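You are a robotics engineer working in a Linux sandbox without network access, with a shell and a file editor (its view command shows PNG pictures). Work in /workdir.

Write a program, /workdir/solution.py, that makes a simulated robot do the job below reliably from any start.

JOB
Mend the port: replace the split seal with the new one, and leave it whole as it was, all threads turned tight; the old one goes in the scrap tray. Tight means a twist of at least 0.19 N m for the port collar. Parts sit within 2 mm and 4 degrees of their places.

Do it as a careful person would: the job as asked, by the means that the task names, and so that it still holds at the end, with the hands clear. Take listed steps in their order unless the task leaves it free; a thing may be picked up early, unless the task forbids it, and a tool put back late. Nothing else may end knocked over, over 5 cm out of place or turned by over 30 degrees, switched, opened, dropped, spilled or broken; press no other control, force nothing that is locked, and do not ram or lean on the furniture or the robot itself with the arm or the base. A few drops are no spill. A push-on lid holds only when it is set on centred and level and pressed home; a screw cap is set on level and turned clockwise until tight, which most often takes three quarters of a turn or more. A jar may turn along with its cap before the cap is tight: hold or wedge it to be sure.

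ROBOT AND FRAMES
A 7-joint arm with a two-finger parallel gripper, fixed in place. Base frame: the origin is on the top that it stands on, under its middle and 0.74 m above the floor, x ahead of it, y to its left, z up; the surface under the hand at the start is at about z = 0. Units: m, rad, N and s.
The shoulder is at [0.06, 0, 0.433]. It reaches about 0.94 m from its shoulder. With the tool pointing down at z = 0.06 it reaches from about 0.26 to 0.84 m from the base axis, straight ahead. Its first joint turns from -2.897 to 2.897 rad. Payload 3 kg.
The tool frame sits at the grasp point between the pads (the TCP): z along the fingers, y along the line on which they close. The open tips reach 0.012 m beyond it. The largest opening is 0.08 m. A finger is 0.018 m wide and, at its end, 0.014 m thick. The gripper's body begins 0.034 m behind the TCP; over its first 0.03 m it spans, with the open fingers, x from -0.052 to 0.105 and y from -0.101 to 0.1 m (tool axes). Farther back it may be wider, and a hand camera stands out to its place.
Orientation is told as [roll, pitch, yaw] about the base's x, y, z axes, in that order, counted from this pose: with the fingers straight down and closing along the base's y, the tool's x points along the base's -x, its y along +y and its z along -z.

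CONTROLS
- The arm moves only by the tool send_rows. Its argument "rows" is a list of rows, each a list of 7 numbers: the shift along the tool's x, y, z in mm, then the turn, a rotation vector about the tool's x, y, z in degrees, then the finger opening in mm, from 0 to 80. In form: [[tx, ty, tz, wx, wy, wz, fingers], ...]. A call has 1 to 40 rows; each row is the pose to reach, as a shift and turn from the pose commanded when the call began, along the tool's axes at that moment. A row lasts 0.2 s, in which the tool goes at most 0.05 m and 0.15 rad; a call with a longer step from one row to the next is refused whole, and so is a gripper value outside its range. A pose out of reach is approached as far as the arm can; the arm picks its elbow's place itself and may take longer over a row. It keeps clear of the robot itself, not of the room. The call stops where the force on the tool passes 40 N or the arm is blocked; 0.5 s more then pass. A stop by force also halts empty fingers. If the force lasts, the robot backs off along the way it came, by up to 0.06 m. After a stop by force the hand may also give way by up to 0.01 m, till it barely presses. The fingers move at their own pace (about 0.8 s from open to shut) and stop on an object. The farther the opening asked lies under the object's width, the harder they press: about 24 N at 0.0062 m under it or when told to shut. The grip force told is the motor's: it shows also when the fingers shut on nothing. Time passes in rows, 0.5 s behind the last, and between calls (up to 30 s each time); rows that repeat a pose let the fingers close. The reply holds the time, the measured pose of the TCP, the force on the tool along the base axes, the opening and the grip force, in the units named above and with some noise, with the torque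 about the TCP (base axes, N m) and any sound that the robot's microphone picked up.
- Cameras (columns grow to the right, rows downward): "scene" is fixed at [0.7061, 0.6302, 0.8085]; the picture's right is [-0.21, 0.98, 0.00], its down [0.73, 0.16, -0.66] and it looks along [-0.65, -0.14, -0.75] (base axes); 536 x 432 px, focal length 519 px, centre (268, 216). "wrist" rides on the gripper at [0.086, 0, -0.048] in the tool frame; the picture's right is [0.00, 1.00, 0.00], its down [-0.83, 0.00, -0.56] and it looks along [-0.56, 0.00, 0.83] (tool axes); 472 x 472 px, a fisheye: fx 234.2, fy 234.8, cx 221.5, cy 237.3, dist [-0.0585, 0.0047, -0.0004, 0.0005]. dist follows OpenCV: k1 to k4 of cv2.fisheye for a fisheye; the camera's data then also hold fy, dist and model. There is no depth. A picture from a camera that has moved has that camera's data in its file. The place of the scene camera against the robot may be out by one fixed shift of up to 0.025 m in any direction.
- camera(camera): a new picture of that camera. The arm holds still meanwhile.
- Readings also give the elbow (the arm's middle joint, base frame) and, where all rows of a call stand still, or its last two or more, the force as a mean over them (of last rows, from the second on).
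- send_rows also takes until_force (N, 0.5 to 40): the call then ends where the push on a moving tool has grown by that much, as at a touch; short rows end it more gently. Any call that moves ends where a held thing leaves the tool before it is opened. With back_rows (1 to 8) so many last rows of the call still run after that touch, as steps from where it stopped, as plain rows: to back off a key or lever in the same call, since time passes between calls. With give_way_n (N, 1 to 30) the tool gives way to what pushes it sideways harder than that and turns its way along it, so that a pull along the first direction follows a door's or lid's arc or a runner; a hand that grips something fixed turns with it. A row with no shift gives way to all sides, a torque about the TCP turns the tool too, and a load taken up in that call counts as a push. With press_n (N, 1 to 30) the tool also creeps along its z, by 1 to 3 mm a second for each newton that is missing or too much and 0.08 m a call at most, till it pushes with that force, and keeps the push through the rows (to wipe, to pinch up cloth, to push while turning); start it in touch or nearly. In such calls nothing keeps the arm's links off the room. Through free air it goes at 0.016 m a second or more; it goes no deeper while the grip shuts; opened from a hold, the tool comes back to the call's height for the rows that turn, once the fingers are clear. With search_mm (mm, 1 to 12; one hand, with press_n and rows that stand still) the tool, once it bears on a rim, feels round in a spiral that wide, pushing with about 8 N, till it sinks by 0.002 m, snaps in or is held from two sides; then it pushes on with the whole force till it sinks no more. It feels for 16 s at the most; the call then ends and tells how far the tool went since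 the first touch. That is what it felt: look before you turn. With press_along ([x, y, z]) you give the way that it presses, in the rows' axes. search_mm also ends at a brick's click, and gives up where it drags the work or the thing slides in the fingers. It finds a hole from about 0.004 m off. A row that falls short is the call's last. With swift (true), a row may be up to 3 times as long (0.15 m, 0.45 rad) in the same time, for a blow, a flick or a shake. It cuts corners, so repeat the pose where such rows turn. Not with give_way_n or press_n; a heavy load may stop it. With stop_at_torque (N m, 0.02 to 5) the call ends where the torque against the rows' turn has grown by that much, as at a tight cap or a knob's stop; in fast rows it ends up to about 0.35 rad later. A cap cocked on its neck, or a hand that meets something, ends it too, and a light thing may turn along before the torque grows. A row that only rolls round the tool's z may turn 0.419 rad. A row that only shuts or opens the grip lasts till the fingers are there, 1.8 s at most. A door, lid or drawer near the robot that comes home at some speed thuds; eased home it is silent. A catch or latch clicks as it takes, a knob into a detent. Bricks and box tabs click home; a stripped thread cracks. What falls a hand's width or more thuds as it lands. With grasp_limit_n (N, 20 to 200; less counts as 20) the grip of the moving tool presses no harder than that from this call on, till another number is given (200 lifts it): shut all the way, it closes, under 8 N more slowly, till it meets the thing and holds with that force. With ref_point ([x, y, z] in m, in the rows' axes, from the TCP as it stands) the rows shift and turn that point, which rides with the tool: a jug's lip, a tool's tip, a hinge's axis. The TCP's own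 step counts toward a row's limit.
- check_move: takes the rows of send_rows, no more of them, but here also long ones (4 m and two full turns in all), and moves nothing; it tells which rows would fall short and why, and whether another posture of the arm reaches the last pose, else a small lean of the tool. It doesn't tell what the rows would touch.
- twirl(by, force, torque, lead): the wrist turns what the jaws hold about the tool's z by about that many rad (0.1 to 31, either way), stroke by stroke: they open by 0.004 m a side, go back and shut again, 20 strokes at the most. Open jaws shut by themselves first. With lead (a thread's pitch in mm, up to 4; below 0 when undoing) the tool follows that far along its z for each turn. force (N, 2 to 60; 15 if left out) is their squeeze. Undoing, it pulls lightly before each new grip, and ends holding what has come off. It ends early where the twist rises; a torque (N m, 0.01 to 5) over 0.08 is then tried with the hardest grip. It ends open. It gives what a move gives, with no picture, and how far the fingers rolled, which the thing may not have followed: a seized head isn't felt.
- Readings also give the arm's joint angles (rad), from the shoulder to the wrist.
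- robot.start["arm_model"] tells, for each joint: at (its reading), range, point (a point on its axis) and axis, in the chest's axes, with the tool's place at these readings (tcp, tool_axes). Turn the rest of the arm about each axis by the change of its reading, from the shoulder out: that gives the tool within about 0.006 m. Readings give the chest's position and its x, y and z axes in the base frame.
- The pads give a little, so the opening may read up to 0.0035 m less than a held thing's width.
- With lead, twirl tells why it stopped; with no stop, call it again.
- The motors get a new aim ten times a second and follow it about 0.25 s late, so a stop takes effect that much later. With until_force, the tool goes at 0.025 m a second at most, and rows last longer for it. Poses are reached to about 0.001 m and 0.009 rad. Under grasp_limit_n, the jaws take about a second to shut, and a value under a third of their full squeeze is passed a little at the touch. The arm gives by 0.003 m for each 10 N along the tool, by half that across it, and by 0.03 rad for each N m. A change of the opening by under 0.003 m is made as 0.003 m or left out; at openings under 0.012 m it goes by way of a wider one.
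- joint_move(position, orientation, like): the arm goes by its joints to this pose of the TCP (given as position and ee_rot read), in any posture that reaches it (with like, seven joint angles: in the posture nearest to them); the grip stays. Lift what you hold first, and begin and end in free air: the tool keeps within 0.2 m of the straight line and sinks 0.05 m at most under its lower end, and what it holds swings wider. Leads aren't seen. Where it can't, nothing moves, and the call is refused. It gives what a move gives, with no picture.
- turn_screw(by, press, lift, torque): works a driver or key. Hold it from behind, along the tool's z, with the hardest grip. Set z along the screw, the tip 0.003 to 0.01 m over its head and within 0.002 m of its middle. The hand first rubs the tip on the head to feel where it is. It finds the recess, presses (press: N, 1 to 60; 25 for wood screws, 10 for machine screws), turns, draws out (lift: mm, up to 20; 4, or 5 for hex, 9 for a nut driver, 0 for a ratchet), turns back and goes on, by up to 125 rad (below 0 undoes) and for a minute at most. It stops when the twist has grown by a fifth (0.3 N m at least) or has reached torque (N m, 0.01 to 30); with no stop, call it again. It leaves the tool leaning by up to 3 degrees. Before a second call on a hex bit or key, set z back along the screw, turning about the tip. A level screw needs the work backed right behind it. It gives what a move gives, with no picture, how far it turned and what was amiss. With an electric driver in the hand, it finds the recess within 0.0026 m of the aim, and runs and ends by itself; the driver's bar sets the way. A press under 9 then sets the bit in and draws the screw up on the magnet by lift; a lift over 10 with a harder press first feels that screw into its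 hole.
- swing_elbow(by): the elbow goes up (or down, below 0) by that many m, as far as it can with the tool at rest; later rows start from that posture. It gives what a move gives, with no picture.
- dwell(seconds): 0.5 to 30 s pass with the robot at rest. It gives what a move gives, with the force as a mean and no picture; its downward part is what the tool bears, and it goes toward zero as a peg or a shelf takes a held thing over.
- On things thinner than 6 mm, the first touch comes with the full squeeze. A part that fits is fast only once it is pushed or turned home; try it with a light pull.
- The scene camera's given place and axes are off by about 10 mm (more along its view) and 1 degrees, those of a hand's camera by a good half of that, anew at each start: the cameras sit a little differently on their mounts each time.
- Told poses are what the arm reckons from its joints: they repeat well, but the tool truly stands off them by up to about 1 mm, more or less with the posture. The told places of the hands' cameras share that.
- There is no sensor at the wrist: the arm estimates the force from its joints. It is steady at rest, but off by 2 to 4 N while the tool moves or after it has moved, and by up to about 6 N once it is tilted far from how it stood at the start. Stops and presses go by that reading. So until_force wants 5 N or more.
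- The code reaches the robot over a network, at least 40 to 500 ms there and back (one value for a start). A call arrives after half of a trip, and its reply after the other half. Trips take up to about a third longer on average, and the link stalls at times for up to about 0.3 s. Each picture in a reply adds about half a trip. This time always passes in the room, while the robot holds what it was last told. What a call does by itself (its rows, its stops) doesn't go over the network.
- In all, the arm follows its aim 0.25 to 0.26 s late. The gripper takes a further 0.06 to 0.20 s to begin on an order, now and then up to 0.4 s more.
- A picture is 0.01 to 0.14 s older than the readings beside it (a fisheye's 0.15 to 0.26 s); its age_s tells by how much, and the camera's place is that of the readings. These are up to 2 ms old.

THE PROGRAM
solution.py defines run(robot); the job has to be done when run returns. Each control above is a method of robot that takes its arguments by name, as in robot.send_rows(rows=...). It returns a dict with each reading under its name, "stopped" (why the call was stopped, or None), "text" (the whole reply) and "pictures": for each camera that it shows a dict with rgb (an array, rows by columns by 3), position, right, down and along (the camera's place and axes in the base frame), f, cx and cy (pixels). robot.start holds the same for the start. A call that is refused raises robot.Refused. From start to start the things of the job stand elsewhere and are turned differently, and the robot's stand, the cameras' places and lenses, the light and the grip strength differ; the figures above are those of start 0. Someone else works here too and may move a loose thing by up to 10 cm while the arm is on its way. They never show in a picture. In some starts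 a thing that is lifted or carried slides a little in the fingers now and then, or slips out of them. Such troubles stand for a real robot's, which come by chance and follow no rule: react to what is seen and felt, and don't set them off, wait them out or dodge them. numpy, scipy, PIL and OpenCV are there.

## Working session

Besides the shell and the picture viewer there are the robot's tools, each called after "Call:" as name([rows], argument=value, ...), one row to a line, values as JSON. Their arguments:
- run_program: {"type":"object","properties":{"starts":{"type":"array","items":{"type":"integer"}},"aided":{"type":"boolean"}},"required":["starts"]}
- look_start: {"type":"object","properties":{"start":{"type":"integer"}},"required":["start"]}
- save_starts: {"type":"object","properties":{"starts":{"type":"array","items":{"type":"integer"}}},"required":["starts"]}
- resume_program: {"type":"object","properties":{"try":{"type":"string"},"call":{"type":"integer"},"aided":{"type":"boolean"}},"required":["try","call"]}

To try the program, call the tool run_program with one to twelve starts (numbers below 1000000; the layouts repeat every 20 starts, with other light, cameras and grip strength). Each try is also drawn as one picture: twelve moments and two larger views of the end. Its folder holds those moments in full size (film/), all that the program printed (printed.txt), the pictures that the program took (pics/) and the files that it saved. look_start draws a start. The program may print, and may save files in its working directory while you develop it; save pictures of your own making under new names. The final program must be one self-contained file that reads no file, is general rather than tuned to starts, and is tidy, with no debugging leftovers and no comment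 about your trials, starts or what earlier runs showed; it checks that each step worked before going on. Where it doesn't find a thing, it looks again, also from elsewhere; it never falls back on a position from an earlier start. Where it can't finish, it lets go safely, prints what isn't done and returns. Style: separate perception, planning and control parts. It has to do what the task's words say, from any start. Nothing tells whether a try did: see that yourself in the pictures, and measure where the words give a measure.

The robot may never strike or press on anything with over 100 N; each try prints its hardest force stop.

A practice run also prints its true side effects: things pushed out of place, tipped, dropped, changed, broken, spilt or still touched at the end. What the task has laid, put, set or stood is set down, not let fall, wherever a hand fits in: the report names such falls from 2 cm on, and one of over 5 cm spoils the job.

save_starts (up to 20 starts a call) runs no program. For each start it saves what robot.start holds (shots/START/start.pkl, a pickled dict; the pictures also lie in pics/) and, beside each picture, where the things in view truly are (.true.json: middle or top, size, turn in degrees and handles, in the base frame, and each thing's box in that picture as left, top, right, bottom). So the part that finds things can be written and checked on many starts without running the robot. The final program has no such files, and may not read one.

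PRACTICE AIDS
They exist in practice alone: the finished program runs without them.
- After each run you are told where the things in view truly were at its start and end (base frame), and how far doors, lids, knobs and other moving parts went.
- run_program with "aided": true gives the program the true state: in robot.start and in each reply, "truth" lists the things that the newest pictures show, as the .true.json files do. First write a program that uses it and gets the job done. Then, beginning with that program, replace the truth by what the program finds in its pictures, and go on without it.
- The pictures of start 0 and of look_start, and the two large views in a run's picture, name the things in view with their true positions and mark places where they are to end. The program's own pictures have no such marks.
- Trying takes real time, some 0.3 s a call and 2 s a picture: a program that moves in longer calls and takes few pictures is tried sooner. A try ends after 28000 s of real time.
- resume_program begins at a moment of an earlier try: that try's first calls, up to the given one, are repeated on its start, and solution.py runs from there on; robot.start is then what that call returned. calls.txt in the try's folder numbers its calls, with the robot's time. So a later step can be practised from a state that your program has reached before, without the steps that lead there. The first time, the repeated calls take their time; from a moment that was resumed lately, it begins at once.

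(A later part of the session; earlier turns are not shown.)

Call:
run_program(starts=[200,201,202,203,204,205,206,207,208,209,210,211], aided=false)

```text
start 200: the program ran to its end; ended at 808 s after 535 calls; force stops 0; side effects: none; picture: runs/052_start200/film.png
truly, at the start (base frame, m): new seal middle [0.069, 0.367, 0.012], turned -167.0 degrees; port window middle [0.163, 0.573, 0.076], turned 45.0 degrees; silver pressure ring middle [0.163, 0.573, 0.085], turned 45.0 degrees; port collar middle [0.163, 0.573, 0.076], turned 45.0 degrees; split seal middle [0.163, 0.573, 0.068], turned 45.0 degrees; scrap tray top [0.214, 0.469, 0.012], turned 157.0 degrees; scrap tray middle [0.214, 0.469, 0.019], turned 157.0 degrees; teal dive housing middle [0.163, 0.573, 0.039], turned 45.0 degrees; housing repair board middle [0.159, 0.576, 0.008], turned 45.0 degrees
truly, at the end (base frame, m): new seal middle [0.163, 0.573, 0.068], turned -21.0 degrees; port window middle [0.163, 0.573, 0.076], turned -166.0 degrees; silver pressure ring middle [0.162, 0.573, 0.085], turned -150.0 degrees; port collar middle [0.162, 0.573, 0.076], turned 16.0 degrees; split seal middle [0.215, 0.469, 0.016], turned 60.0 degrees; scrap tray top [0.214, 0.469, 0.012], turned 157.0 degrees; teal dive housing middle [0.162, 0.573, 0.039], turned 44.0 degrees; scrap tray middle [0.214, 0.469, 0.019], turned 157.0 degrees; housing repair board middle [0.159, 0.576, 0.008], turned 45.0 degrees; housing port leaflet middle [0.002, 0.816, 0.133], turned 46.0 degrees
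The port is mended.

start 201: the program ran to its end; ended at 771 s after 541 calls; force stops 0; side effects: none; picture: runs/052_start201/film.png
truly, at the start (base frame, m): new seal middle [0.365, 0.251, 0.012], turned -165.0 degrees; port window middle [0.52, 0.19, 0.076], turned 0.0 degrees; silver pressure ring middle [0.52, 0.19, 0.085], turned 0.0 degrees; port collar middle [0.52, 0.19, 0.076], turned 0.0 degrees; scrap tray top [0.72, 0.165, 0.012], turned 0.0 degrees; teal dive housing middle [0.52, 0.19, 0.039], turned 0.0 degrees; housing repair board middle [0.52, 0.195, 0.008], turned 0.0 degrees; scrap tray middle [0.72, 0.165, 0.019], turned 0.0 degrees
truly, at the end (base frame, m): port window middle [0.52, 0.19, 0.076], turned 177.0 degrees; silver pressure ring middle [0.52, 0.19, 0.085], turned 4.0 degrees; port collar middle [0.52, 0.19, 0.076], turned -90.0 degrees; split seal middle [0.72, 0.166, 0.016], turned 139.0 degrees; scrap tray top [0.721, 0.165, 0.012], turned 0.0 degrees; scrap tray middle [0.721, 0.165, 0.019], turned 0.0 degrees; teal dive housing middle [0.52, 0.19, 0.039], turned -1.0 degrees; housing repair board middle [0.52, 0.195, 0.008], turned 0.0 degrees; housing port leaflet middle [0.605, 0.473, 0.133], turned 2.0 degrees
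The port is mended.

start 202: the program ran to its end; ended at 777 s after 489 calls; force stops 1, the hardest at 40 N; side effects: none; picture: runs/052_start202/film.png
truly, at the start (base frame, m): new seal middle [0.377, 0.199, 0.004], turned 25.0 degrees; port window middle [0.403, -0.007, 0.076], turned -135.0 degrees; silver pressure ring middle [0.403, -0.007, 0.085], turned -135.0 degrees; port collar middle [0.403, -0.007, 0.076], turned -135.0 degrees; split seal middle [0.403, -0.007, 0.068], turned -135.0 degrees; scrap tray top [0.244, -0.131, 0.012], turned -135.0 degrees; teal dive housing middle [0.403, -0.007, 0.039], turned -135.0 degrees; housing repair board middle [0.407, -0.011, 0.008], turned -135.0 degrees
truly, at the end (base frame, m): new seal middle [0.404, -0.007, 0.068], turned 160.0 degrees; port window middle [0.404, -0.008, 0.076], turned 29.0 degrees; silver pressure ring middle [0.404, -0.008, 0.085], turned 74.0 degrees; port collar middle [0.403, -0.007, 0.076], turned 171.0 degrees; split seal middle [0.257, -0.131, 0.016], turned -61.0 degrees; scrap tray top [0.244, -0.131, 0.012], turned -135.0 degrees; scrap tray middle [0.244, -0.131, 0.019], turned -135.0 degrees; teal dive housing middle [0.403, -0.007, 0.039], turned -136.0 degrees; housing repair board middle [0.407, -0.011, 0.008], turned -135.0 degrees; housing port leaflet middle [0.591, -0.195, 0.133], turned -133.0 degrees
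The port is mended.

start 203: the program ran to its end; ended at 851 s after 633 calls; force stops 0; side effects: none; picture: runs/052_start203/film.png
truly, at the start (base frame, m): new seal middle [0.291, 0.237, 0.012], turned 168.0 degrees; port window middle [0.52, 0.19, 0.076], turned 0.0 degrees; port collar middle [0.52, 0.19, 0.076], turned 0.0 degrees; scrap tray top [0.72, 0.165, 0.012], turned 0.0 degrees; housing port leaflet middle [0.458, 0.461, 0.133], turned -2.0 degrees
truly, at the end (base frame, m): port window middle [0.521, 0.19, 0.076], turned -179.0 degrees; silver pressure ring middle [0.521, 0.189, 0.085], turned 14.0 degrees; port collar middle [0.52, 0.19, 0.076], turned 120.0 degrees; split seal middle [0.723, 0.167, 0.016], turned 133.0 degrees; scrap tray top [0.725, 0.167, 0.012], turned 0.0 degrees; scrap tray middle [0.725, 0.167, 0.019], turned 0.0 degrees; teal dive housing middle [0.52, 0.19, 0.039], turned -1.0 degrees; housing repair board middle [0.52, 0.195, 0.008], turned 0.0 degrees; housing port leaflet middle [0.458, 0.461, 0.133], turned -2.0 degrees
The port is mended.

start 204: the program ran to its end; ended at 916 s after 621 calls; force stops 1, the hardest at 64 N; side effects: none; picture: runs/052_start204/film.png
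truly, at the start (base frame, m): new seal middle [0.397, 0.166, 0.012], turned 123.0 degrees; port window middle [0.52, 0.19, 0.076], turned 0.0 degrees; silver pressure ring middle [0.52, 0.19, 0.085], turned 0.0 degrees; port collar middle [0.52, 0.19, 0.076], turned 0.0 degrees; scrap tray top [0.72, 0.165, 0.012], turned 0.0 degrees; housing port leaflet middle [0.523, 0.451, 0.133], turned -1.0 degrees; teal dive housing middle [0.52, 0.19, 0.039], turned 0.0 degrees
truly, at the end (base frame, m): port window middle [0.52, 0.19, 0.076], turned -11.0 degrees; silver pressure ring middle [0.52, 0.19, 0.085], turned -38.0 degrees; port collar middle [0.52, 0.19, 0.076], turned -36.0 degrees; split seal middle [0.721, 0.164, 0.016], turned 31.0 degrees; scrap tray top [0.72, 0.165, 0.012], turned 0.0 degrees; scrap tray middle [0.72, 0.165, 0.019], turned 0.0 degrees; teal dive housing middle [0.52, 0.19, 0.039], turned -1.0 degrees; housing repair board middle [0.52, 0.195, 0.008], turned 0.0 degrees; housing port leaflet middle [0.523, 0.451, 0.133], turned -1.0 degrees
The port is mended.

start 205: the program ran to its end; ended at 1636 s after 1041 calls; force stops 0; side effects: none; picture: runs/052_start205/film.png
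truly, at the start (base frame, m): new seal middle [0.432, 0.191, 0.012], turned -47.0 degrees; port window middle [0.47, 0.29, 0.076], turned 0.0 degrees; silver pressure ring middle [0.47, 0.29, 0.085], turned 0.0 degrees; port collar middle [0.47, 0.29, 0.076], turned 0.0 degrees; scrap tray top [0.67, 0.265, 0.012], turned 0.0 degrees; teal dive housing middle [0.47, 0.29, 0.039], turned 0.0 degrees; housing port leaflet middle [0.391, 0.553, 0.133], turned 0.0 degrees; housing repair board middle [0.47, 0.295, 0.008], turned 0.0 degrees
truly, at the end (base frame, m): port window middle [0.471, 0.291, 0.076], turned 180.0 degrees; silver pressure ring middle [0.471, 0.291, 0.085], turned 13.0 degrees; port collar middle [0.47, 0.29, 0.076], turned -102.0 degrees; split seal middle [0.671, 0.265, 0.016], turned 121.0 degrees; scrap tray top [0.67, 0.265, 0.012], turned 0.0 degrees; scrap tray middle [0.67, 0.265, 0.019], turned 0.0 degrees; teal dive housing middle [0.47, 0.29, 0.039], turned -1.0 degrees; housing repair board middle [0.47, 0.295, 0.008], turned 0.0 degrees; housing port leaflet middle [0.391, 0.553, 0.133], turned 0.0 degrees
Trying again: the part slipped out of the fingers.
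The port is mended.

start 206: the program ran to its end; ended at 784 s after 566 calls; force stops 0; side effects: none; picture: runs/052_start206/film.png
truly, at the start (base frame, m): new seal middle [0.321, 0.263, 0.012], turned -12.0 degrees; port window middle [0.52, 0.24, 0.076], turned 0.0 degrees; silver pressure ring middle [0.52, 0.24, 0.085], turned 0.0 degrees; port collar middle [0.52, 0.24, 0.076], turned 0.0 degrees; scrap tray top [0.72, 0.215, 0.012], turned 0.0 degrees
truly, at the end (base frame, m): port window middle [0.52, 0.241, 0.076], turned 179.0 degrees; silver pressure ring middle [0.521, 0.242, 0.085], turned -166.0 degrees; port collar middle [0.52, 0.24, 0.076], turned -95.0 degrees; split seal middle [0.72, 0.216, 0.016], turned 135.0 degrees; scrap tray top [0.72, 0.215, 0.012], turned 0.0 degrees; scrap tray middle [0.72, 0.215, 0.019], turned 0.0 degrees; teal dive housing middle [0.52, 0.24, 0.039], turned -1.0 degrees; housing repair board middle [0.52, 0.245, 0.008], turned 0.0 degrees; housing port leaflet middle [0.5, 0.517, 0.133], turned -4.0 degrees
The port is mended.

start 207: the program ran to its end; ended at 918 s after 589 calls; force stops 0; side effects: none; picture: runs/052_start207/film.png
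truly, at the start (base frame, m): new seal middle [0.233, 0.262, 0.011], turned -59.0 degrees; port window middle [0.52, 0.29, 0.076], turned 0.0 degrees; silver pressure ring middle [0.52, 0.29, 0.085], turned 0.0 degrees; port collar middle [0.52, 0.29, 0.076], turned 0.0 degrees; scrap tray top [0.72, 0.265, 0.012], turned 0.0 degrees
truly, at the end (base frame, m): port window middle [0.519, 0.289, 0.076], turned 29.0 degrees; silver pressure ring middle [0.52, 0.29, 0.085], turned 14.0 degrees; port collar middle [0.52, 0.29, 0.076], turned -101.0 degrees; split seal middle [0.72, 0.265, 0.016], turned 132.0 degrees; scrap tray top [0.72, 0.265, 0.012], turned 0.0 degrees; teal dive housing middle [0.52, 0.29, 0.039], turned -1.0 degrees; scrap tray middle [0.72, 0.265, 0.019], turned 0.0 degrees; housing repair board middle [0.52, 0.295, 0.008], turned 0.0 degrees; housing port leaflet middle [0.598, 0.542, 0.133], turned 0.0 degrees
The port is mended.

start 208: the program ran to its end; ended at 960 s after 631 calls; force stops 0; side effects: none; picture: runs/052_start208/film.png
truly, at the start (base frame, m): new seal middle [0.257, 0.21, 0.012], turned -176.0 degrees; port window middle [0.52, 0.19, 0.076], turned 0.0 degrees; silver pressure ring middle [0.52, 0.19, 0.085], turned 0.0 degrees; port collar middle [0.52, 0.19, 0.076], turned 0.0 degrees; scrap tray top [0.72, 0.165, 0.012], turned 0.0 degrees; teal dive housing middle [0.52, 0.19, 0.039], turned 0.0 degrees; housing repair board middle [0.52, 0.195, 0.008], turned 0.0 degrees; scrap tray middle [0.72, 0.165, 0.019], turned 0.0 degrees; housing port leaflet middle [0.536, 0.456, 0.133], turned 2.0 degrees
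truly, at the end (base frame, m): port window middle [0.521, 0.191, 0.076], turned -180.0 degrees; silver pressure ring middle [0.521, 0.191, 0.085], turned 15.0 degrees; port collar middle [0.52, 0.19, 0.076], turned -89.0 degrees; split seal middle [0.722, 0.166, 0.016], turned 141.0 degrees; scrap tray top [0.721, 0.165, 0.012], turned 0.0 degrees; scrap tray middle [0.721, 0.165, 0.019], turned 0.0 degrees; teal dive housing middle [0.52, 0.19, 0.039], turned -1.0 degrees; housing repair board middle [0.52, 0.195, 0.008], turned 0.0 degrees; housing port leaflet middle [0.536, 0.456, 0.133], turned 2.0 degrees
The port is mended.

start 209: the program ran to its end; ended at 1045 s after 585 calls; force stops 0; side effects: none; picture: runs/052_start209/film.png
truly, at the start (base frame, m): new seal middle [0.015, -0.253, 0.01], turned -35.0 degrees; port window middle [0.14, -0.42, 0.076], turned -90.0 degrees; silver pressure ring middle [0.14, -0.42, 0.085], turned -90.0 degrees; port collar middle [0.14, -0.42, 0.076], turned -90.0 degrees; scrap tray top [0.115, -0.62, 0.012], turned -90.0 degrees; teal dive housing middle [0.14, -0.42, 0.039], turned -90.0 degrees; scrap tray middle [0.115, -0.62, 0.019], turned -90.0 degrees
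truly, at the end (base frame, m): port window middle [0.14, -0.421, 0.076], turned 90.0 degrees; silver pressure ring middle [0.14, -0.421, 0.085], turned -75.0 degrees; port collar middle [0.14, -0.42, 0.076], turned 175.0 degrees; split seal middle [0.116, -0.621, 0.016], turned 50.0 degrees; scrap tray top [0.115, -0.62, 0.012], turned -90.0 degrees; scrap tray middle [0.115, -0.62, 0.019], turned -90.0 degrees; teal dive housing middle [0.14, -0.42, 0.039], turned -91.0 degrees; housing repair board middle [0.145, -0.42, 0.008], turned -90.0 degrees; housing port leaflet middle [0.393, -0.367, 0.133], turned -91.0 degrees
The port is mended.

start 210: the program ran to its end; ended at 829 s after 547 calls; force stops 0; side effects: none; picture: runs/052_start210/film.png
truly, at the start (base frame, m): new seal middle [0.009, 0.336, 0.012], turned -180.0 degrees; port window middle [0.163, 0.431, 0.076], turned 45.0 degrees; silver pressure ring middle [0.163, 0.431, 0.085], turned 45.0 degrees; port collar middle [0.163, 0.431, 0.076], turned 45.0 degrees; split seal middle [0.163, 0.431, 0.068], turned 45.0 degrees; scrap tray top [0.322, 0.555, 0.012], turned 45.0 degrees; scrap tray middle [0.322, 0.555, 0.019], turned 45.0 degrees; teal dive housing middle [0.163, 0.431, 0.039], turned 45.0 degrees; housing repair board middle [0.159, 0.435, 0.008], turned 45.0 degrees
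truly, at the end (base frame, m): port window middle [0.163, 0.433, 0.076], turned -137.0 degrees; silver pressure ring middle [0.163, 0.433, 0.085], turned 59.0 degrees; port collar middle [0.163, 0.432, 0.076], turned 37.0 degrees; split seal middle [0.322, 0.556, 0.016], turned -150.0 degrees; scrap tray top [0.322, 0.555, 0.012], turned 45.0 degrees; scrap tray middle [0.322, 0.555, 0.019], turned 45.0 degrees; teal dive housing middle [0.163, 0.432, 0.039], turned 44.0 degrees; housing repair board middle [0.159, 0.435, 0.008], turned 45.0 degrees; housing port leaflet middle [-0.005, 0.662, 0.133], turned 48.0 degrees
The port is mended.

start 211: the program ran to its end; ended at 828 s after 565 calls; force stops 0; side effects: none; picture: runs/052_start211/film.png
truly, at the start (base frame, m): new seal middle [0.022, 0.354, 0.012], turned 18.0 degrees; port window middle [0.163, 0.573, 0.076], turned 45.0 degrees; silver pressure ring middle [0.163, 0.573, 0.085], turned 45.0 degrees; port collar middle [0.163, 0.573, 0.076], turned 45.0 degrees; scrap tray top [0.322, 0.697, 0.012], turned 45.0 degrees
truly, at the end (base frame, m): port window middle [0.163, 0.574, 0.076], turned -151.0 degrees; silver pressure ring middle [0.162, 0.574, 0.085], turned 65.0 degrees; port collar middle [0.163, 0.573, 0.076], turned -42.0 degrees; split seal middle [0.321, 0.698, 0.016], turned -150.0 degrees; scrap tray top [0.322, 0.697, 0.012], turned 45.0 degrees; scrap tray middle [0.322, 0.697, 0.019], turned 45.0 degrees; teal dive housing middle [0.163, 0.573, 0.039], turned 44.0 degrees; housing repair board middle [0.159, 0.576, 0.008], turned 45.0 degrees; housing port leaflet middle [-0.024, 0.745, 0.133], turned 43.0 degrees
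The port is mended.
```

```bash
cd /workdir && sed -n 520,1100p solution.py
```

```text
def matches(fit):
    return fit.edge > 0.33 and fit.colour > 0.45


# =============================================================================
# Planning
# =============================================================================

NEAREST = 0.235             # level distance of the flange from the shoulder
FARTHEST = 0.785            # its distance with the arm all but stretched
FLANGE = 0.207              # the wrist joints lie this far behind the TCP
WRIST_OFFSET = 0.088        # and this far from the flange toward the shoulder
UPPER_ARM, FOREARM = 0.327, 0.393
FOREARM_CRANK = 0.21        # the forearm's axis points this far under the line from elbow to wrist
FOLDED = 0.225              # least distance from the shoulder to the wrist joints
BENT_BACK = -0.56           # the fingers bend no farther outward from the forearm's axis
WRIST_MIDDLE = 0.785        # yaw, counted from the arm's bearing, in the middle of the wrist's range
WRIST_PLAY = 2.55           # how far the hand may turn from there
YAWS = np.linspace(0, 2 * np.pi, 24, endpoint=False)
LEVEL = np.radians(7)       # a part that seems tilted by less lies level
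LEANS = np.radians(np.arange(0, 57, 7))
HAND_ROOM = 0.135           # things nearer than this to a part can be in the hand's way
HIGHEST = 0.33              # of the TCP: there may be shelves over the bench
UNDER_SHELVES = 0.5         # how high the wrist may come over the leaflet
AMONG_THINGS = 0.125        # under this height of the TCP the hand sinks slowly

Solid = namedtuple("Solid", "centre axes half round")   # a box, or a cylinder along its z
Grip = namedtuple("Grip", "offset opening width")       # the TCP's distance from the part's axis; gap before and after
Grasp = namedtuple("Grasp", "pose grip")
Hold = namedtuple("Hold", "part spot opening")          # the spot is in the tool frame


def block(middle, yaw, half, bottom, top):
    return Solid(at_height(middle, (bottom + top) / 2), turn(yaw * UP), np.array([*half, (top - bottom) / 2]), False)


def cylinder(spot, radius, height):
    return Solid(spot.centre, turn(swing(UP, spot.axis)), np.array([radius, height / 2]), True)


def distance(solid, points):
    local = abs((points - solid.centre) @ solid.axes)
    if solid.round:
        local = np.stack([norm(local[..., :2]), local[..., 2]], -1)
    excess = local - solid.half
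    return norm(np.maximum(excess, 0)) + np.minimum(excess.max(-1), 0)


def clearance(solids, points):
    return np.min([distance(solid, points) for solid in solids], 0)


class Bench:
    """What is known of the things on the bench."""

    def __init__(self):
        self.port = None        # the port's axis, at z = 0
        self.yaw = 0.0          # of the long sides of housing and board
        self.leaflet = None     # from the port to its lower edge
        self.tray = None
        self.spots = {}         # where each part that is not in the hand was last
        self.snags = []         # poses of the hand that did not work out

    def seat(self, part):
        return Spot(at_height(self.port, part.seat), UP)

    def floors(self):
        """The solids whose tops things can lie on."""
        solids = [block(SHOULDER, 0.0, (1.2, 1.2), -0.1, 0.0)]
        if self.port is not None:
            solids += [block(self.port, self.yaw, BOARD_HALF, -0.1, BOARD_TOP),
                       block(self.port, self.yaw, HOUSING_HALF, 0.0, HOUSING_TOP)]
        if self.tray is not None:
            solids.append(block(self.tray.centre, self.tray.yaw, (TRAY_HALF, TRAY_HALF), 0.0, TRAY_FLOOR))
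        return solids

    def obstacles(self, without=None):
        solids = [block((-0.02, 0.037), 0.0, (0.18, 0.185), 0.0, 0.102),     # the robot's stand
                  cylinder(Spot(at_height(SHOULDER, 0.25), UP), 0.11, 0.5)]
        solids += [cylinder(spot, part.radius, part.height) for part, spot in self.spots.items() if part != without]
        if self.port is not None:
            solids += [block(self.port, self.yaw, NEST_HALF, 0.0, NEST_TOP),
                       block(self.port, self.yaw, HOUSING_HALF, 0.0, HOUSING_TOP),
                       cylinder(self.seat(NECK), NECK.radius, NECK.height)]
        if self.tray is not None:
            solids += [block(self.tray.centre + (TRAY_HALF - 0.002) * heading(side), side, (0.003, TRAY_HALF),
                             0.0, TRAY_RIM) for side in self.tray.yaw + np.arange(4) * np.pi / 2]
        if self.leaflet is not None:
            yaw = np.arctan2(self.leaflet[1], self.leaflet[0])
            axes = turn(yaw * UP) @ turn((0.0, LEAFLET_LEAN, 0.0))
            half = np.array([0.03, 0.3, 0.15])
            foot = self.port + self.leaflet
            solids += [Solid(foot + axes @ (half * (1, 0, 1)), axes, half, False),
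                       block(foot + 0.38 * heading(yaw), yaw, (0.3, 0.6), 0.0, 1.0),      # the wall behind it
                       block(foot + 0.3 * heading(yaw), yaw, (0.3, 0.6), UNDER_SHELVES, 1.0)]
        return solids

    def floor(self, points):
        """The height of what lies under each point."""
        heights = np.zeros(points.shape[:-1])
        for solid in self.floors():
            under = (abs((points - solid.centre) @ solid.axes)[..., :2] < solid.half[:2]).all(-1)
            heights = np.where(under, np.maximum(heights, solid.centre[2] + solid.half[2]), heights)
        return heights

    def resting(self, part, points):
        """The middle of the part lying level at each point."""
        heights = self.floor(points) + part.foot + part.height / 2
        heights = np.where(apart(points, self.port) < 0.02, part.seat, heights)
        return np.concatenate([points[..., :2], heights[..., None]], -1)

    def on_port(self, part, spot):
        """Whether the part is on its seat, or only needs pressing or screwing down."""
        return apart(spot.centre, self.port) < 0.003 and abs(spot.centre[2] - part.seat) < 0.007 \
            and tilt(spot.axis) < 1.5 * LEVEL

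    def can_rest(self, part, spot):
        """Whether the part would be borne in this spot, and not be inside anything; on the port, parts nest."""
        points, others = part_points(part, spot), self.obstacles(part)
        over_floor = clearance(self.floors(), points).min()
        return (over_floor > -0.007 and min(over_floor, clearance(others, points).min()) < 0.012
                and (apart(spot.centre, self.port) < 0.02 or clearance(others, spot.centre) > 0))

    def in_tray(self, spot):
        offset = (spot.centre - self.tray.centre) @ turn(self.tray.yaw * UP)
        return spot.centre[2] < TRAY_RIM and abs(offset[:2]).max() < TRAY_HALF - 0.015

    def lies_flat(self, part, spot):
        return tilt(spot.axis) < LEVEL and abs(spot.centre[2] - self.resting(part, spot.centre)[2]) < 0.003

    def lies_aside(self, part, spot):
        return self.lies_flat(part, spot) and not self.in_tray(spot) \
            and self.floor(spot.centre) < HOUSING_TOP


def bearing(position):
    return np.arctan2(position[1] - SHOULDER[1], position[0] - SHOULDER[0])


def unwound(yaw, position):
    """The value of a yaw that lies within the wrist's range at this position."""
    middle = bearing(position) + WRIST_MIDDLE
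    return middle + wrap(yaw - middle)


def between(start, goal, shares):
    """Poses on the way from start to goal: round the shoulder, and turning the way that the wrist allows."""
    def coordinates(pose):
        yaw, lean = yaw_and_lean(pose)
        return np.array([apart(pose.position, SHOULDER), bearing(pose.position), pose.position[2],
                         unwound(yaw, pose.position), *lean])
    first, last = coordinates(start), coordinates(goal)
    return [Pose(at_height(SHOULDER + radius * heading(angle), z), turn(lean) @ turn(yaw * UP) @ HAND_DOWN)
            for radius, angle, z, yaw, *lean in first + np.outer(shares, last - first)]


def turning(start, goal):
    """The angle that the hand turns through between two poses."""
    (yaw0, lean0), (yaw1, lean1) = yaw_and_lean(start), yaw_and_lean(goal)
    return np.hypot(unwound(yaw1, goal.position) - unwound(yaw0, start.position), norm(lean1 - lean0))


def difference(a, b):
    """How far the hand's edge lies apart in two poses."""
    return np.hypot(norm(a.position - b.position), 0.1 * turning(a, b))


def crowding(pose):
    """How much nearer to the shoulder a pose is than the arm folds with its elbow up."""
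    flange = backed(pose, FLANGE).position
    nearest = WRIST_OFFSET + np.sqrt(max(FOLDED ** 2 - (flange[2] - SHOULDER[2]) ** 2, 0.0))
    return max(nearest, NEAREST) - apart(flange, SHOULDER)


def outward(position):
    return heading(bearing(position))


def sideways(position):
    return np.cross(UP, outward(position))


def uncrowded(pose):
    return shifted(pose, max(crowding(pose), 0.0) * outward(pose.position))


def wrist_bend(pose):
    """The angle from the forearm's axis inward to the fingers, with the elbow up."""
    flange = backed(pose, FLANGE).position
    out, up = apart(flange, SHOULDER) - WRIST_OFFSET, flange[2] - SHOULDER[2]
    span = np.hypot(out, up)
    at_wrist = np.arccos(min((FOREARM ** 2 + span ** 2 - UPPER_ARM ** 2) / (2 * FOREARM * span), 1.0))
    return np.arctan2(up, out) - at_wrist - FOREARM_CRANK + np.arccos(pose.axes[:, 2] @ outward(flange))


def reachable(pose):
    yaw, lean = yaw_and_lean(pose)
    flange = backed(pose, FLANGE).position
    return (crowding(pose) < 0 and norm(flange - SHOULDER) < FARTHEST
            and norm(lean) < LEANS[-1] + 0.01 and wrist_bend(pose) > BENT_BACK + 0.3 * norm(lean)
            and abs(wrap(yaw - bearing(flange) - WRIST_MIDDLE)) < WRIST_PLAY)


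def steps(start, goal, pace, spin=0.14):
    """The way between two poses in even steps, bent outward where it comes too near the shoulder."""
    leaning = norm(yaw_and_lean(goal)[1] - yaw_and_lean(start)[1])
    sinking = min(start.position[2], AMONG_THINGS) - goal.position[2]
    count = max(norm(goal.position - start.position) / pace, turning(start, goal) / spin,
                leaning / 0.07, sinking / 0.008, 1)
    while True:
        way = [uncrowded(pose) for pose in between(start, goal, np.linspace(0, 1, int(np.ceil(count)) + 1))]
        longest = norm(np.diff([pose.position for pose in way], axis=0)).max()
        if longest < 1.05 * pace:
            return way[1:]
        count = np.ceil(count) * longest / pace


def carried(pose, spot):
    """A spot given in the tool frame, in the base frame."""
    return Spot(pose.position + pose.axes @ spot.centre, pose.axes @ spot.axis)


def radials(axis):
    """Directions all round an axis, beginning with a level one."""
    level = heading(np.arctan2(axis[1], axis[0]) + np.pi / 2)
    return np.outer(np.cos(YAWS), level) + np.outer(np.sin(YAWS), np.cross(axis, level))


def part_points(part, spot):
    rim_points = spot.centre + part.radius * radials(spot.axis)
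    return np.vstack([rim_points + spot.axis * (part.height / 2 + part.foot) * end for end in (-1, 1)])


def in_sight(solids, eye, part, spot):
    """The share of the part's upper half that can be seen past the solids."""
    targets = part_points(part, spot)[::2]
    targets = targets[np.argsort(-targets[:, 2])[:len(targets) // 2]]
    lines = targets + np.linspace(0.06, 0.7, 12)[:, None, None] * (eye - targets)
    return (clearance(solids, lines).min(0) > 0).mean()


def choose(bench, now, options, opening, without=None, way=None):
    """The best of (pose, cost) options for the hand, or None if none is free.

    Room round the hand counts for a pose; turning from `now`, a tightly
    folded arm, a sideways lean and earlier snags count against it.
    With `way`, the hand also has to be free that far back along its fingers.
    """
    obstacles, floors = bench.obstacles(without), bench.floors()
    pieces = hand_pieces(opening)
    fingers, body = np.vstack(pieces[:4]), np.vstack(pieces[4:] + [HAND_BACK])
    if way is not None:
        fingers = np.vstack([fingers - share * way * UP for share in (0.0, 0.33, 0.66, 1.0)])
    best, best_cost = None, np.inf
    for pose, cost in sorted(options, key=lambda option: option[1]):
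        if cost >= best_cost:
            break
        cost += 0.1 * turning(now, pose)
        if cost >= best_cost or not reachable(pose):
            continue
        cost += max(0.0, 1 + crowding(pose) / 0.03) + abs(pose.axes[:, 2] @ sideways(pose.position))
        cost += sum(2.0 for snag in bench.snags if apart(snag.position, pose.position) < 0.02
                    and abs(snag.position[2] - pose.position[2]) < 0.04 and turning(snag, pose) < 0.6)
        tips = pose.position + fingers @ pose.axes.T
        finger_room = clearance(obstacles, tips).min()
        body_room = clearance(obstacles + floors, pose.position + body @ pose.axes.T).min()
        if finger_room > 0.0005 and body_room > 0.003 and clearance(floors, tips).min() > 0:
            cost += max(0.0, 1 - finger_room / 0.006) + max(0.0, 1 - body_room / 0.02)
            if cost < best_cost:
                best, best_cost = pose, cost
    return best


def overhead_pose(bench, now, target, height, opening):
    """A pose with the wrist camera straight over the target, as low from `height` on as is free."""
    for z in np.arange(height, HIGHEST, 0.03):
        poses = [upright(at_height(target, z) + CAMERA[0] * heading(yaw), yaw) for yaw in YAWS]
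        pose = choose(bench, now, [(pose, 2 * apart(pose.position, now.position)) for pose in poses], opening)
        if pose is not None:
            return pose
    return None


def aslant_pose(bench, now, part, spot, opening):
    """A pose with the fingers over the part and the wrist camera's sight of one of its ends free."""
    obstacles = bench.obstacles(part)
    for z in part_points(part, spot)[:, 2].max() + np.arange(0.04, 0.25, 0.025):
        options = []
        for aside in (0.0, 0.025, 0.05):
            for yaw in YAWS:
                pose = upright(at_height(spot.centre + aside * outward(spot.centre), z), yaw)
                eye = pose.position + pose.axes @ CAMERA
                sight = in_sight(obstacles, eye, part, spot)
                facing = max(abs(heading(yaw) @ spot.axis), abs(spot.axis[2]))
                if sight > 0.7 and 0.07 < apart(eye, spot.centre) < 0.105:
                    options.append((pose, 3 * (1 - sight) + 2 * (1 - facing) + 20 * aside))
        pose = choose(bench, now, options, opening)
        if pose is not None:
            return pose
    return None


def grips(part):
    """The ways to hold a part, the best first: across a hard one, or by a thin wall."""
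    across = [Grip(0.0, 2 * part.radius + room, 2 * part.radius) for room in (0.015, 0.007)]
    by_wall = [Grip(part.radius - 0.0033, opening, 0.004) for opening in (0.016, 0.013)]
    return by_wall if part.soft else across + by_wall if part == RING else across


def approaches(axis, closing):
    """Directions for fingers that close along a line: down the part's axis, or leaning about that line."""
    steepest = unit(-UP + closing * closing[2])
    return [-axis] + list(turn(np.outer(np.r_[LEANS, -LEANS[1:]], closing)) @ steepest)


def plan_grasp(bench, now, part, spot):
    """A free grasp, as square to the part's top as can be."""
    floors = bench.floors()
    for grip in grips(part):
        tips = np.vstack(hand_pieces(grip.opening)[:4])
        options = []
        for closing in radials(spot.axis):
            for approach in approaches(spot.axis, closing):
                axes = np.column_stack([np.cross(closing, approach), closing, approach])
                camera_side, _, against = spot.axis @ axes
                skew = np.arccos(np.clip(-against, -1, 1))
                past_middle = (part.depth - part.height / 2) * abs(against) + 0.008 * np.sin(skew)
                pose = Pose(spot.centre + grip.offset * closing + (past_middle - TIP) * approach, axes)
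                lack = 0.001 - clearance(floors, pose.position + tips @ axes.T).min()
                short = max(0.0, lack) / max(-approach[2], 0.1)
                # The hand can lean farther with its camera up, to set the part upright again.
                left_over = max(0.0, skew - LEANS[-2 if camera_side > 0 else 4])
                cost = 1.5 * skew + 2 * left_over + 100 * short + 3 * (tilt(spot.axis) < LEVEL / 2 < skew)
                if short < 0.003 + 0.005 * np.sin(skew):
                    options.append((backed(pose, short), cost))
        pose = choose(bench, now, options, grip.opening, part, way=0.03)
        if pose is not None:
            return Grasp(pose, grip)
    return None


def blocking_neighbour(bench, now, part):
    """Another loose part that can be taken, and without which this one could be; or None."""
    for other, spot in bench.spots.items():
        if other != part and bench.lies_aside(other, spot) and apart(spot.centre, bench.spots[part].centre) < HAND_ROOM:
            cleared = copy(bench)
            cleared.spots = {each: place for each, place in bench.spots.items() if each != other}
            if plan_grasp(cleared, now, part, bench.spots[part]) and plan_grasp(bench, now, other, spot):
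                return other
    return None


def plan_nudge(bench, now, part):
    """The first and last pose of a push with shut fingers that brings a part more into the open, or None."""
    spot, others = bench.spots[part], bench.obstacles(part)
    points = part_points(part, spot)
    leanings = [(spin @ turn((0.0, lean, 0.0)) @ HAND_DOWN, lean)
                for lean in LEANS[::2] for spin in turn(np.outer(YAWS, UP))]

    def openness(way):
        track = spot.centre + np.outer((0.015, 0.03, 0.06), way)
        return clearance(others, np.vstack([track, at_height(track[-1], NEST_TOP)])).sum()
    for way in sorted(heading(YAWS), key=openness, reverse=True)[:16]:
        behind = (spot.centre - points) @ way
        tip = spot.centre - (behind.max() + 0.017) * way
        tip[2] = max(points[behind > behind.max() - 0.003, 2].mean() - 0.003, bench.floor(tip) + 0.002)
        options = [(backed(Pose(tip + 0.009 * np.sin(lean) * UP, axes), TIP), lean) for axes, lean in leanings]
        first = choose(bench, now, options, 0.0, way=0.03) if tip[2] < points[:, 2].max() - 0.004 else None
        last = first and choose(bench, first, [(shifted(first, 0.035 * way), 0.0)], 0.0, part)
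        if last:
            return first, last
    return None


def hold_of(part, spot, pose, grip):
    """Where a part comes to lie in the hand when the fingers shut on it."""
    centre, axis = (spot.centre - pose.position) @ pose.axes, spot.axis @ pose.axes
    return Hold(part, Spot(centre * (1, 0, 1) - (0, grip.offset, 0), unit(axis * (1, 0, 1))), grip.opening)


def is_square(hold):
    """Whether a part is held straight and in the best way, as it has to be to go on the port."""
    return tilt(-hold.spot.axis) < LEVEL / 2 and hold.spot.centre[1] == -grips(hold.part)[0].offset


def laying_poses(hold, point, cost=0.0):
    """(pose, cost) options that bring the held part down on a point of a floor, as upright as can be."""
    righting = swing(HAND_DOWN @ hold.spot.axis, UP)
    options = []
    for lean in {norm(righting)} if norm(righting) < LEVEL else set(np.minimum(LEANS, norm(righting))):
        axes = turn(lean * unit(righting)) @ HAND_DOWN
        spot = carried(Pose(np.zeros(3), axes), hold.spot)
        bottom = at_height(spot.centre, part_points(hold.part, spot)[:, 2].min())
        options += [(Pose(point - spin @ bottom, spin @ axes), cost + 4 * tilt(spot.axis))
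                    for spin in turn(np.outer(YAWS, UP))]
    return options


def plan_set_aside(bench, now, hold, view, shun=None):
    """A pose that sets the held part on bare board.

    The place is near the port, clear of all else, and away from the leaflet and the point to `shun`.
    """
    part = hold.part
    places = grid(at_height(bench.port, BOARD_TOP), 0.25, 0.0125).reshape(-1, 3)
    inside = np.array(BOARD_HALF) - part.radius - abs((places - bench.port) @ turn(bench.yaw * UP))[:, :2]
    room = clearance(bench.obstacles(), places + 0.005 * UP) - part.radius
    cost = (apart(places, bench.port) + 2 * np.maximum(0.04 - room, 0)
            + 2 * np.maximum(0.03 - inside.min(1), 0) + 0.05 * ~bare_board(view, places, part.radius + 0.005))
    if bench.leaflet is not None:
        cost += np.maximum((places - bench.port) @ unit(bench.leaflet), 0)
    if shun is not None:
        cost += apart(places, shun) < HAND_ROOM
    usable = (inside.min(1) > 0.008) & (room > 0.015)
    best = np.flatnonzero(usable)[np.argsort(cost[usable])][:40]
    options = [option for index in best for option in laying_poses(hold, places[index], 20 * cost[index])]
    return choose(bench, now, options, hold.opening, way=0.03)


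def plan_scrap(bench, now, hold):
    """A pose that lays the held part in the tray, in its middle if that can be reached."""
    middle = at_height(bench.tray.centre, TRAY_FLOOR)
    options = laying_poses(hold, middle)
    for offset in 0.012 * heading(YAWS[::3]):
        options += laying_poses(hold, middle + offset, 0.5)
    return choose(bench, now, options, hold.opening, way=0.03)


def free_height(solids, pose, points):
    """The least height from the pose's own on at which points of the tool stay clear of the solids, or clearest."""
    height, trials = pose.position[2], []
    while True:
        place = uncrowded(at_level(pose, height)).position
        lack = max(0.010 - clearance(solids, place + points @ pose.axes.T).min(), 0.0)
        trials.append((np.ceil(lack / 0.002), height))
        height += max(lack, 0.003)
        if not lack or height > HIGHEST:
            return min(trials)[1]


def plan_route(bench, start, goal, opening, hold):
    """The legs of a way, each a list of poses: up, upright, across, into the goal's lean, and down.

    A load is carried low, yet stays clear even if it slides down to the tips.
    """
    load = [part_points(hold.part, hold.spot) + slide * UP for slide in (0.0, hold.part.depth)] if hold else []
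    points = np.vstack(hand_pieces(opening) + [HAND_BACK] + load)
    solids = bench.obstacles() + bench.floors()
    lowest = np.clip(0.0 if hold else 0.14, *sorted((start.position[2], goal.position[2])))
    pace = 0.015 if hold else 0.03

    def free_leg(first, last):
        track = [first] + steps(first, last, pace)
        needs = np.array([free_height(solids, pose, points) for pose in track])
        gone = np.cumsum([0.0] + [apart(a.position, b.position) for a, b in zip(track, track[1:])])
        heights = (needs - abs(gone[:, None] - gone)).max(1)        # no steeper than one in one
        return [at_level(pose, height) for pose, height in zip(track, heights)]
    across = (at_level(righted(start), lowest), at_level(righted(goal), lowest))
    moves = [(start, righted(start))] * leans(start) + [across] + [(righted(goal), goal)] * leans(goal)
    legs, now = [], start
    for leg in [free_leg(*move) for move in moves] + [[goal]]:
        legs += [steps(now, leg[0], pace), leg]
        now = leg[-1]
    return legs


def search_stations(bench, middle):
    """(place, height) for views over ever more of the bench, beginning round `middle`."""
    along, across = heading(bench.yaw), heading(bench.yaw + np.pi / 2)
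    places = [bench.port + x * along + y * across
              for x in (-0.3, -0.18, -0.06, 0.06, 0.18, 0.3) for y in (-0.22, -0.08, 0.08)]
    if bench.leaflet is not None and bench.leaflet @ across < 0:
        places = [2 * bench.port - place for place in places]
    places.sort(key=lambda place: apart(place, middle))
    return [(middle, 0.2), (bench.port, 0.3)] + [(place, 0.17) for place in places]


# =============================================================================
# Control
# =============================================================================

class Setback(Exception):
    """A step went wrong in a way that is worth another try."""


class Slipped(Setback):
    """The held part left the fingers."""


class Snagged(Setback):
    """The hand did not get to a pose."""

    def __init__(self, reason, pose):
        super().__init__(reason)
        self.pose = pose


class Unfinished(Exception):
    """The job cannot go on."""


class Arm:
    """Moves the tool to poses in the base frame.

    Rows count from the pose last commanded, which the robot does not tell, so
    `aim` keeps track of it.
    """

    def __init__(self, robot):
        self.robot = robot
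        self.reading = robot.start
        self.opening = min(robot.start["finger_gap"], WIDEST)
        self.aim = self.pose

    @property
    def pose(self):
        return Pose(np.array(self.reading["position"], float),
                    Rotation.from_euler("xyz", self.reading["ee_rot"]).as_matrix() @ HAND_DOWN)

    @property
    def gap(self):
        return self.reading["finger_gap"]

    def call(self, control, **arguments):
        """Use one of the robot's controls; returns whether it was stopped."""
        try:
            self.reading = control(**arguments)
        except self.robot.Refused as refusal:
            raise Setback(f"a move was refused ({refusal})") from refusal
        stopped = self.reading["stopped"]
        if stopped:
            self.aim = self.pose
        if "heard: crash" in self.reading["text"]:
            raise Unfinished("something was heard to break")
        if stopped and "left the tool" in stopped:
            raise Slipped("the part slipped out of the fingers")
        return bool(stopped)

    def send(self, poses, **options):
        """Run through the poses, in as many calls as it takes; returns whether it was stopped."""
        while poses:
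            count = sum(turning(self.aim, pose) < 3.1 for pose in poses[:40])
            batch, poses = poses[:count], poses[count:]
            rows = [[*1000 * (pose.position - self.aim.position) @ self.aim.axes,
                     *Rotation.from_matrix(self.aim.axes.T @ pose.axes).as_rotvec(degrees=True), 1000 * self.opening]
                    for pose in batch]
            if self.call(self.robot.send_rows, rows=np.round(rows, 4).tolist(), **options):
                return True
            if "out of reach" in self.reading["text"]:
                self.aim = self.pose
                raise Snagged("a pose was out of reach", batch[-1])
            self.aim = batch[-1]
        return False

    def move(self, goal, pace, spin=0.14, **options):
        """Go to a pose at `pace` and `spin` a row at most; returns whether it was stopped."""
        return self.send(steps(self.aim, goal, pace, spin), **options)

    def follow(self, way):
        """Go through poses in free air.  If the tool does not get to the last, it goes back the way it came."""
        origin = self.aim
        way = [pose for step in zip([origin] + way, way) for pose in steps(*step, 0.047)]
        goal = way[-1]
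        if difference(origin, goal) < 0.001:
            return
        try:
            if self.send(way) or difference(self.pose, goal) > 0.007:
                raise Snagged("the arm was stopped on its way", goal)
        except Snagged as snag:
            self.aim = self.pose
            back = way[:np.argmin([difference(self.aim, pose) for pose in way])][::-1] + [origin]
            self.send(steps(self.aim, back[0], 0.02) + back[1:])
            raise Snagged(str(snag), goal) from snag
        self.aim, = between(goal, self.pose, [1.0 if difference(self.pose, goal) > 0.002 else 0.4])

    def travel(self, goal, pace):
        self.follow(steps(self.aim, goal, pace))

    def feel(self, goal, expected=0.0):
        """Go slowly toward a pose until something is touched; returns how far short the tool stays.
```

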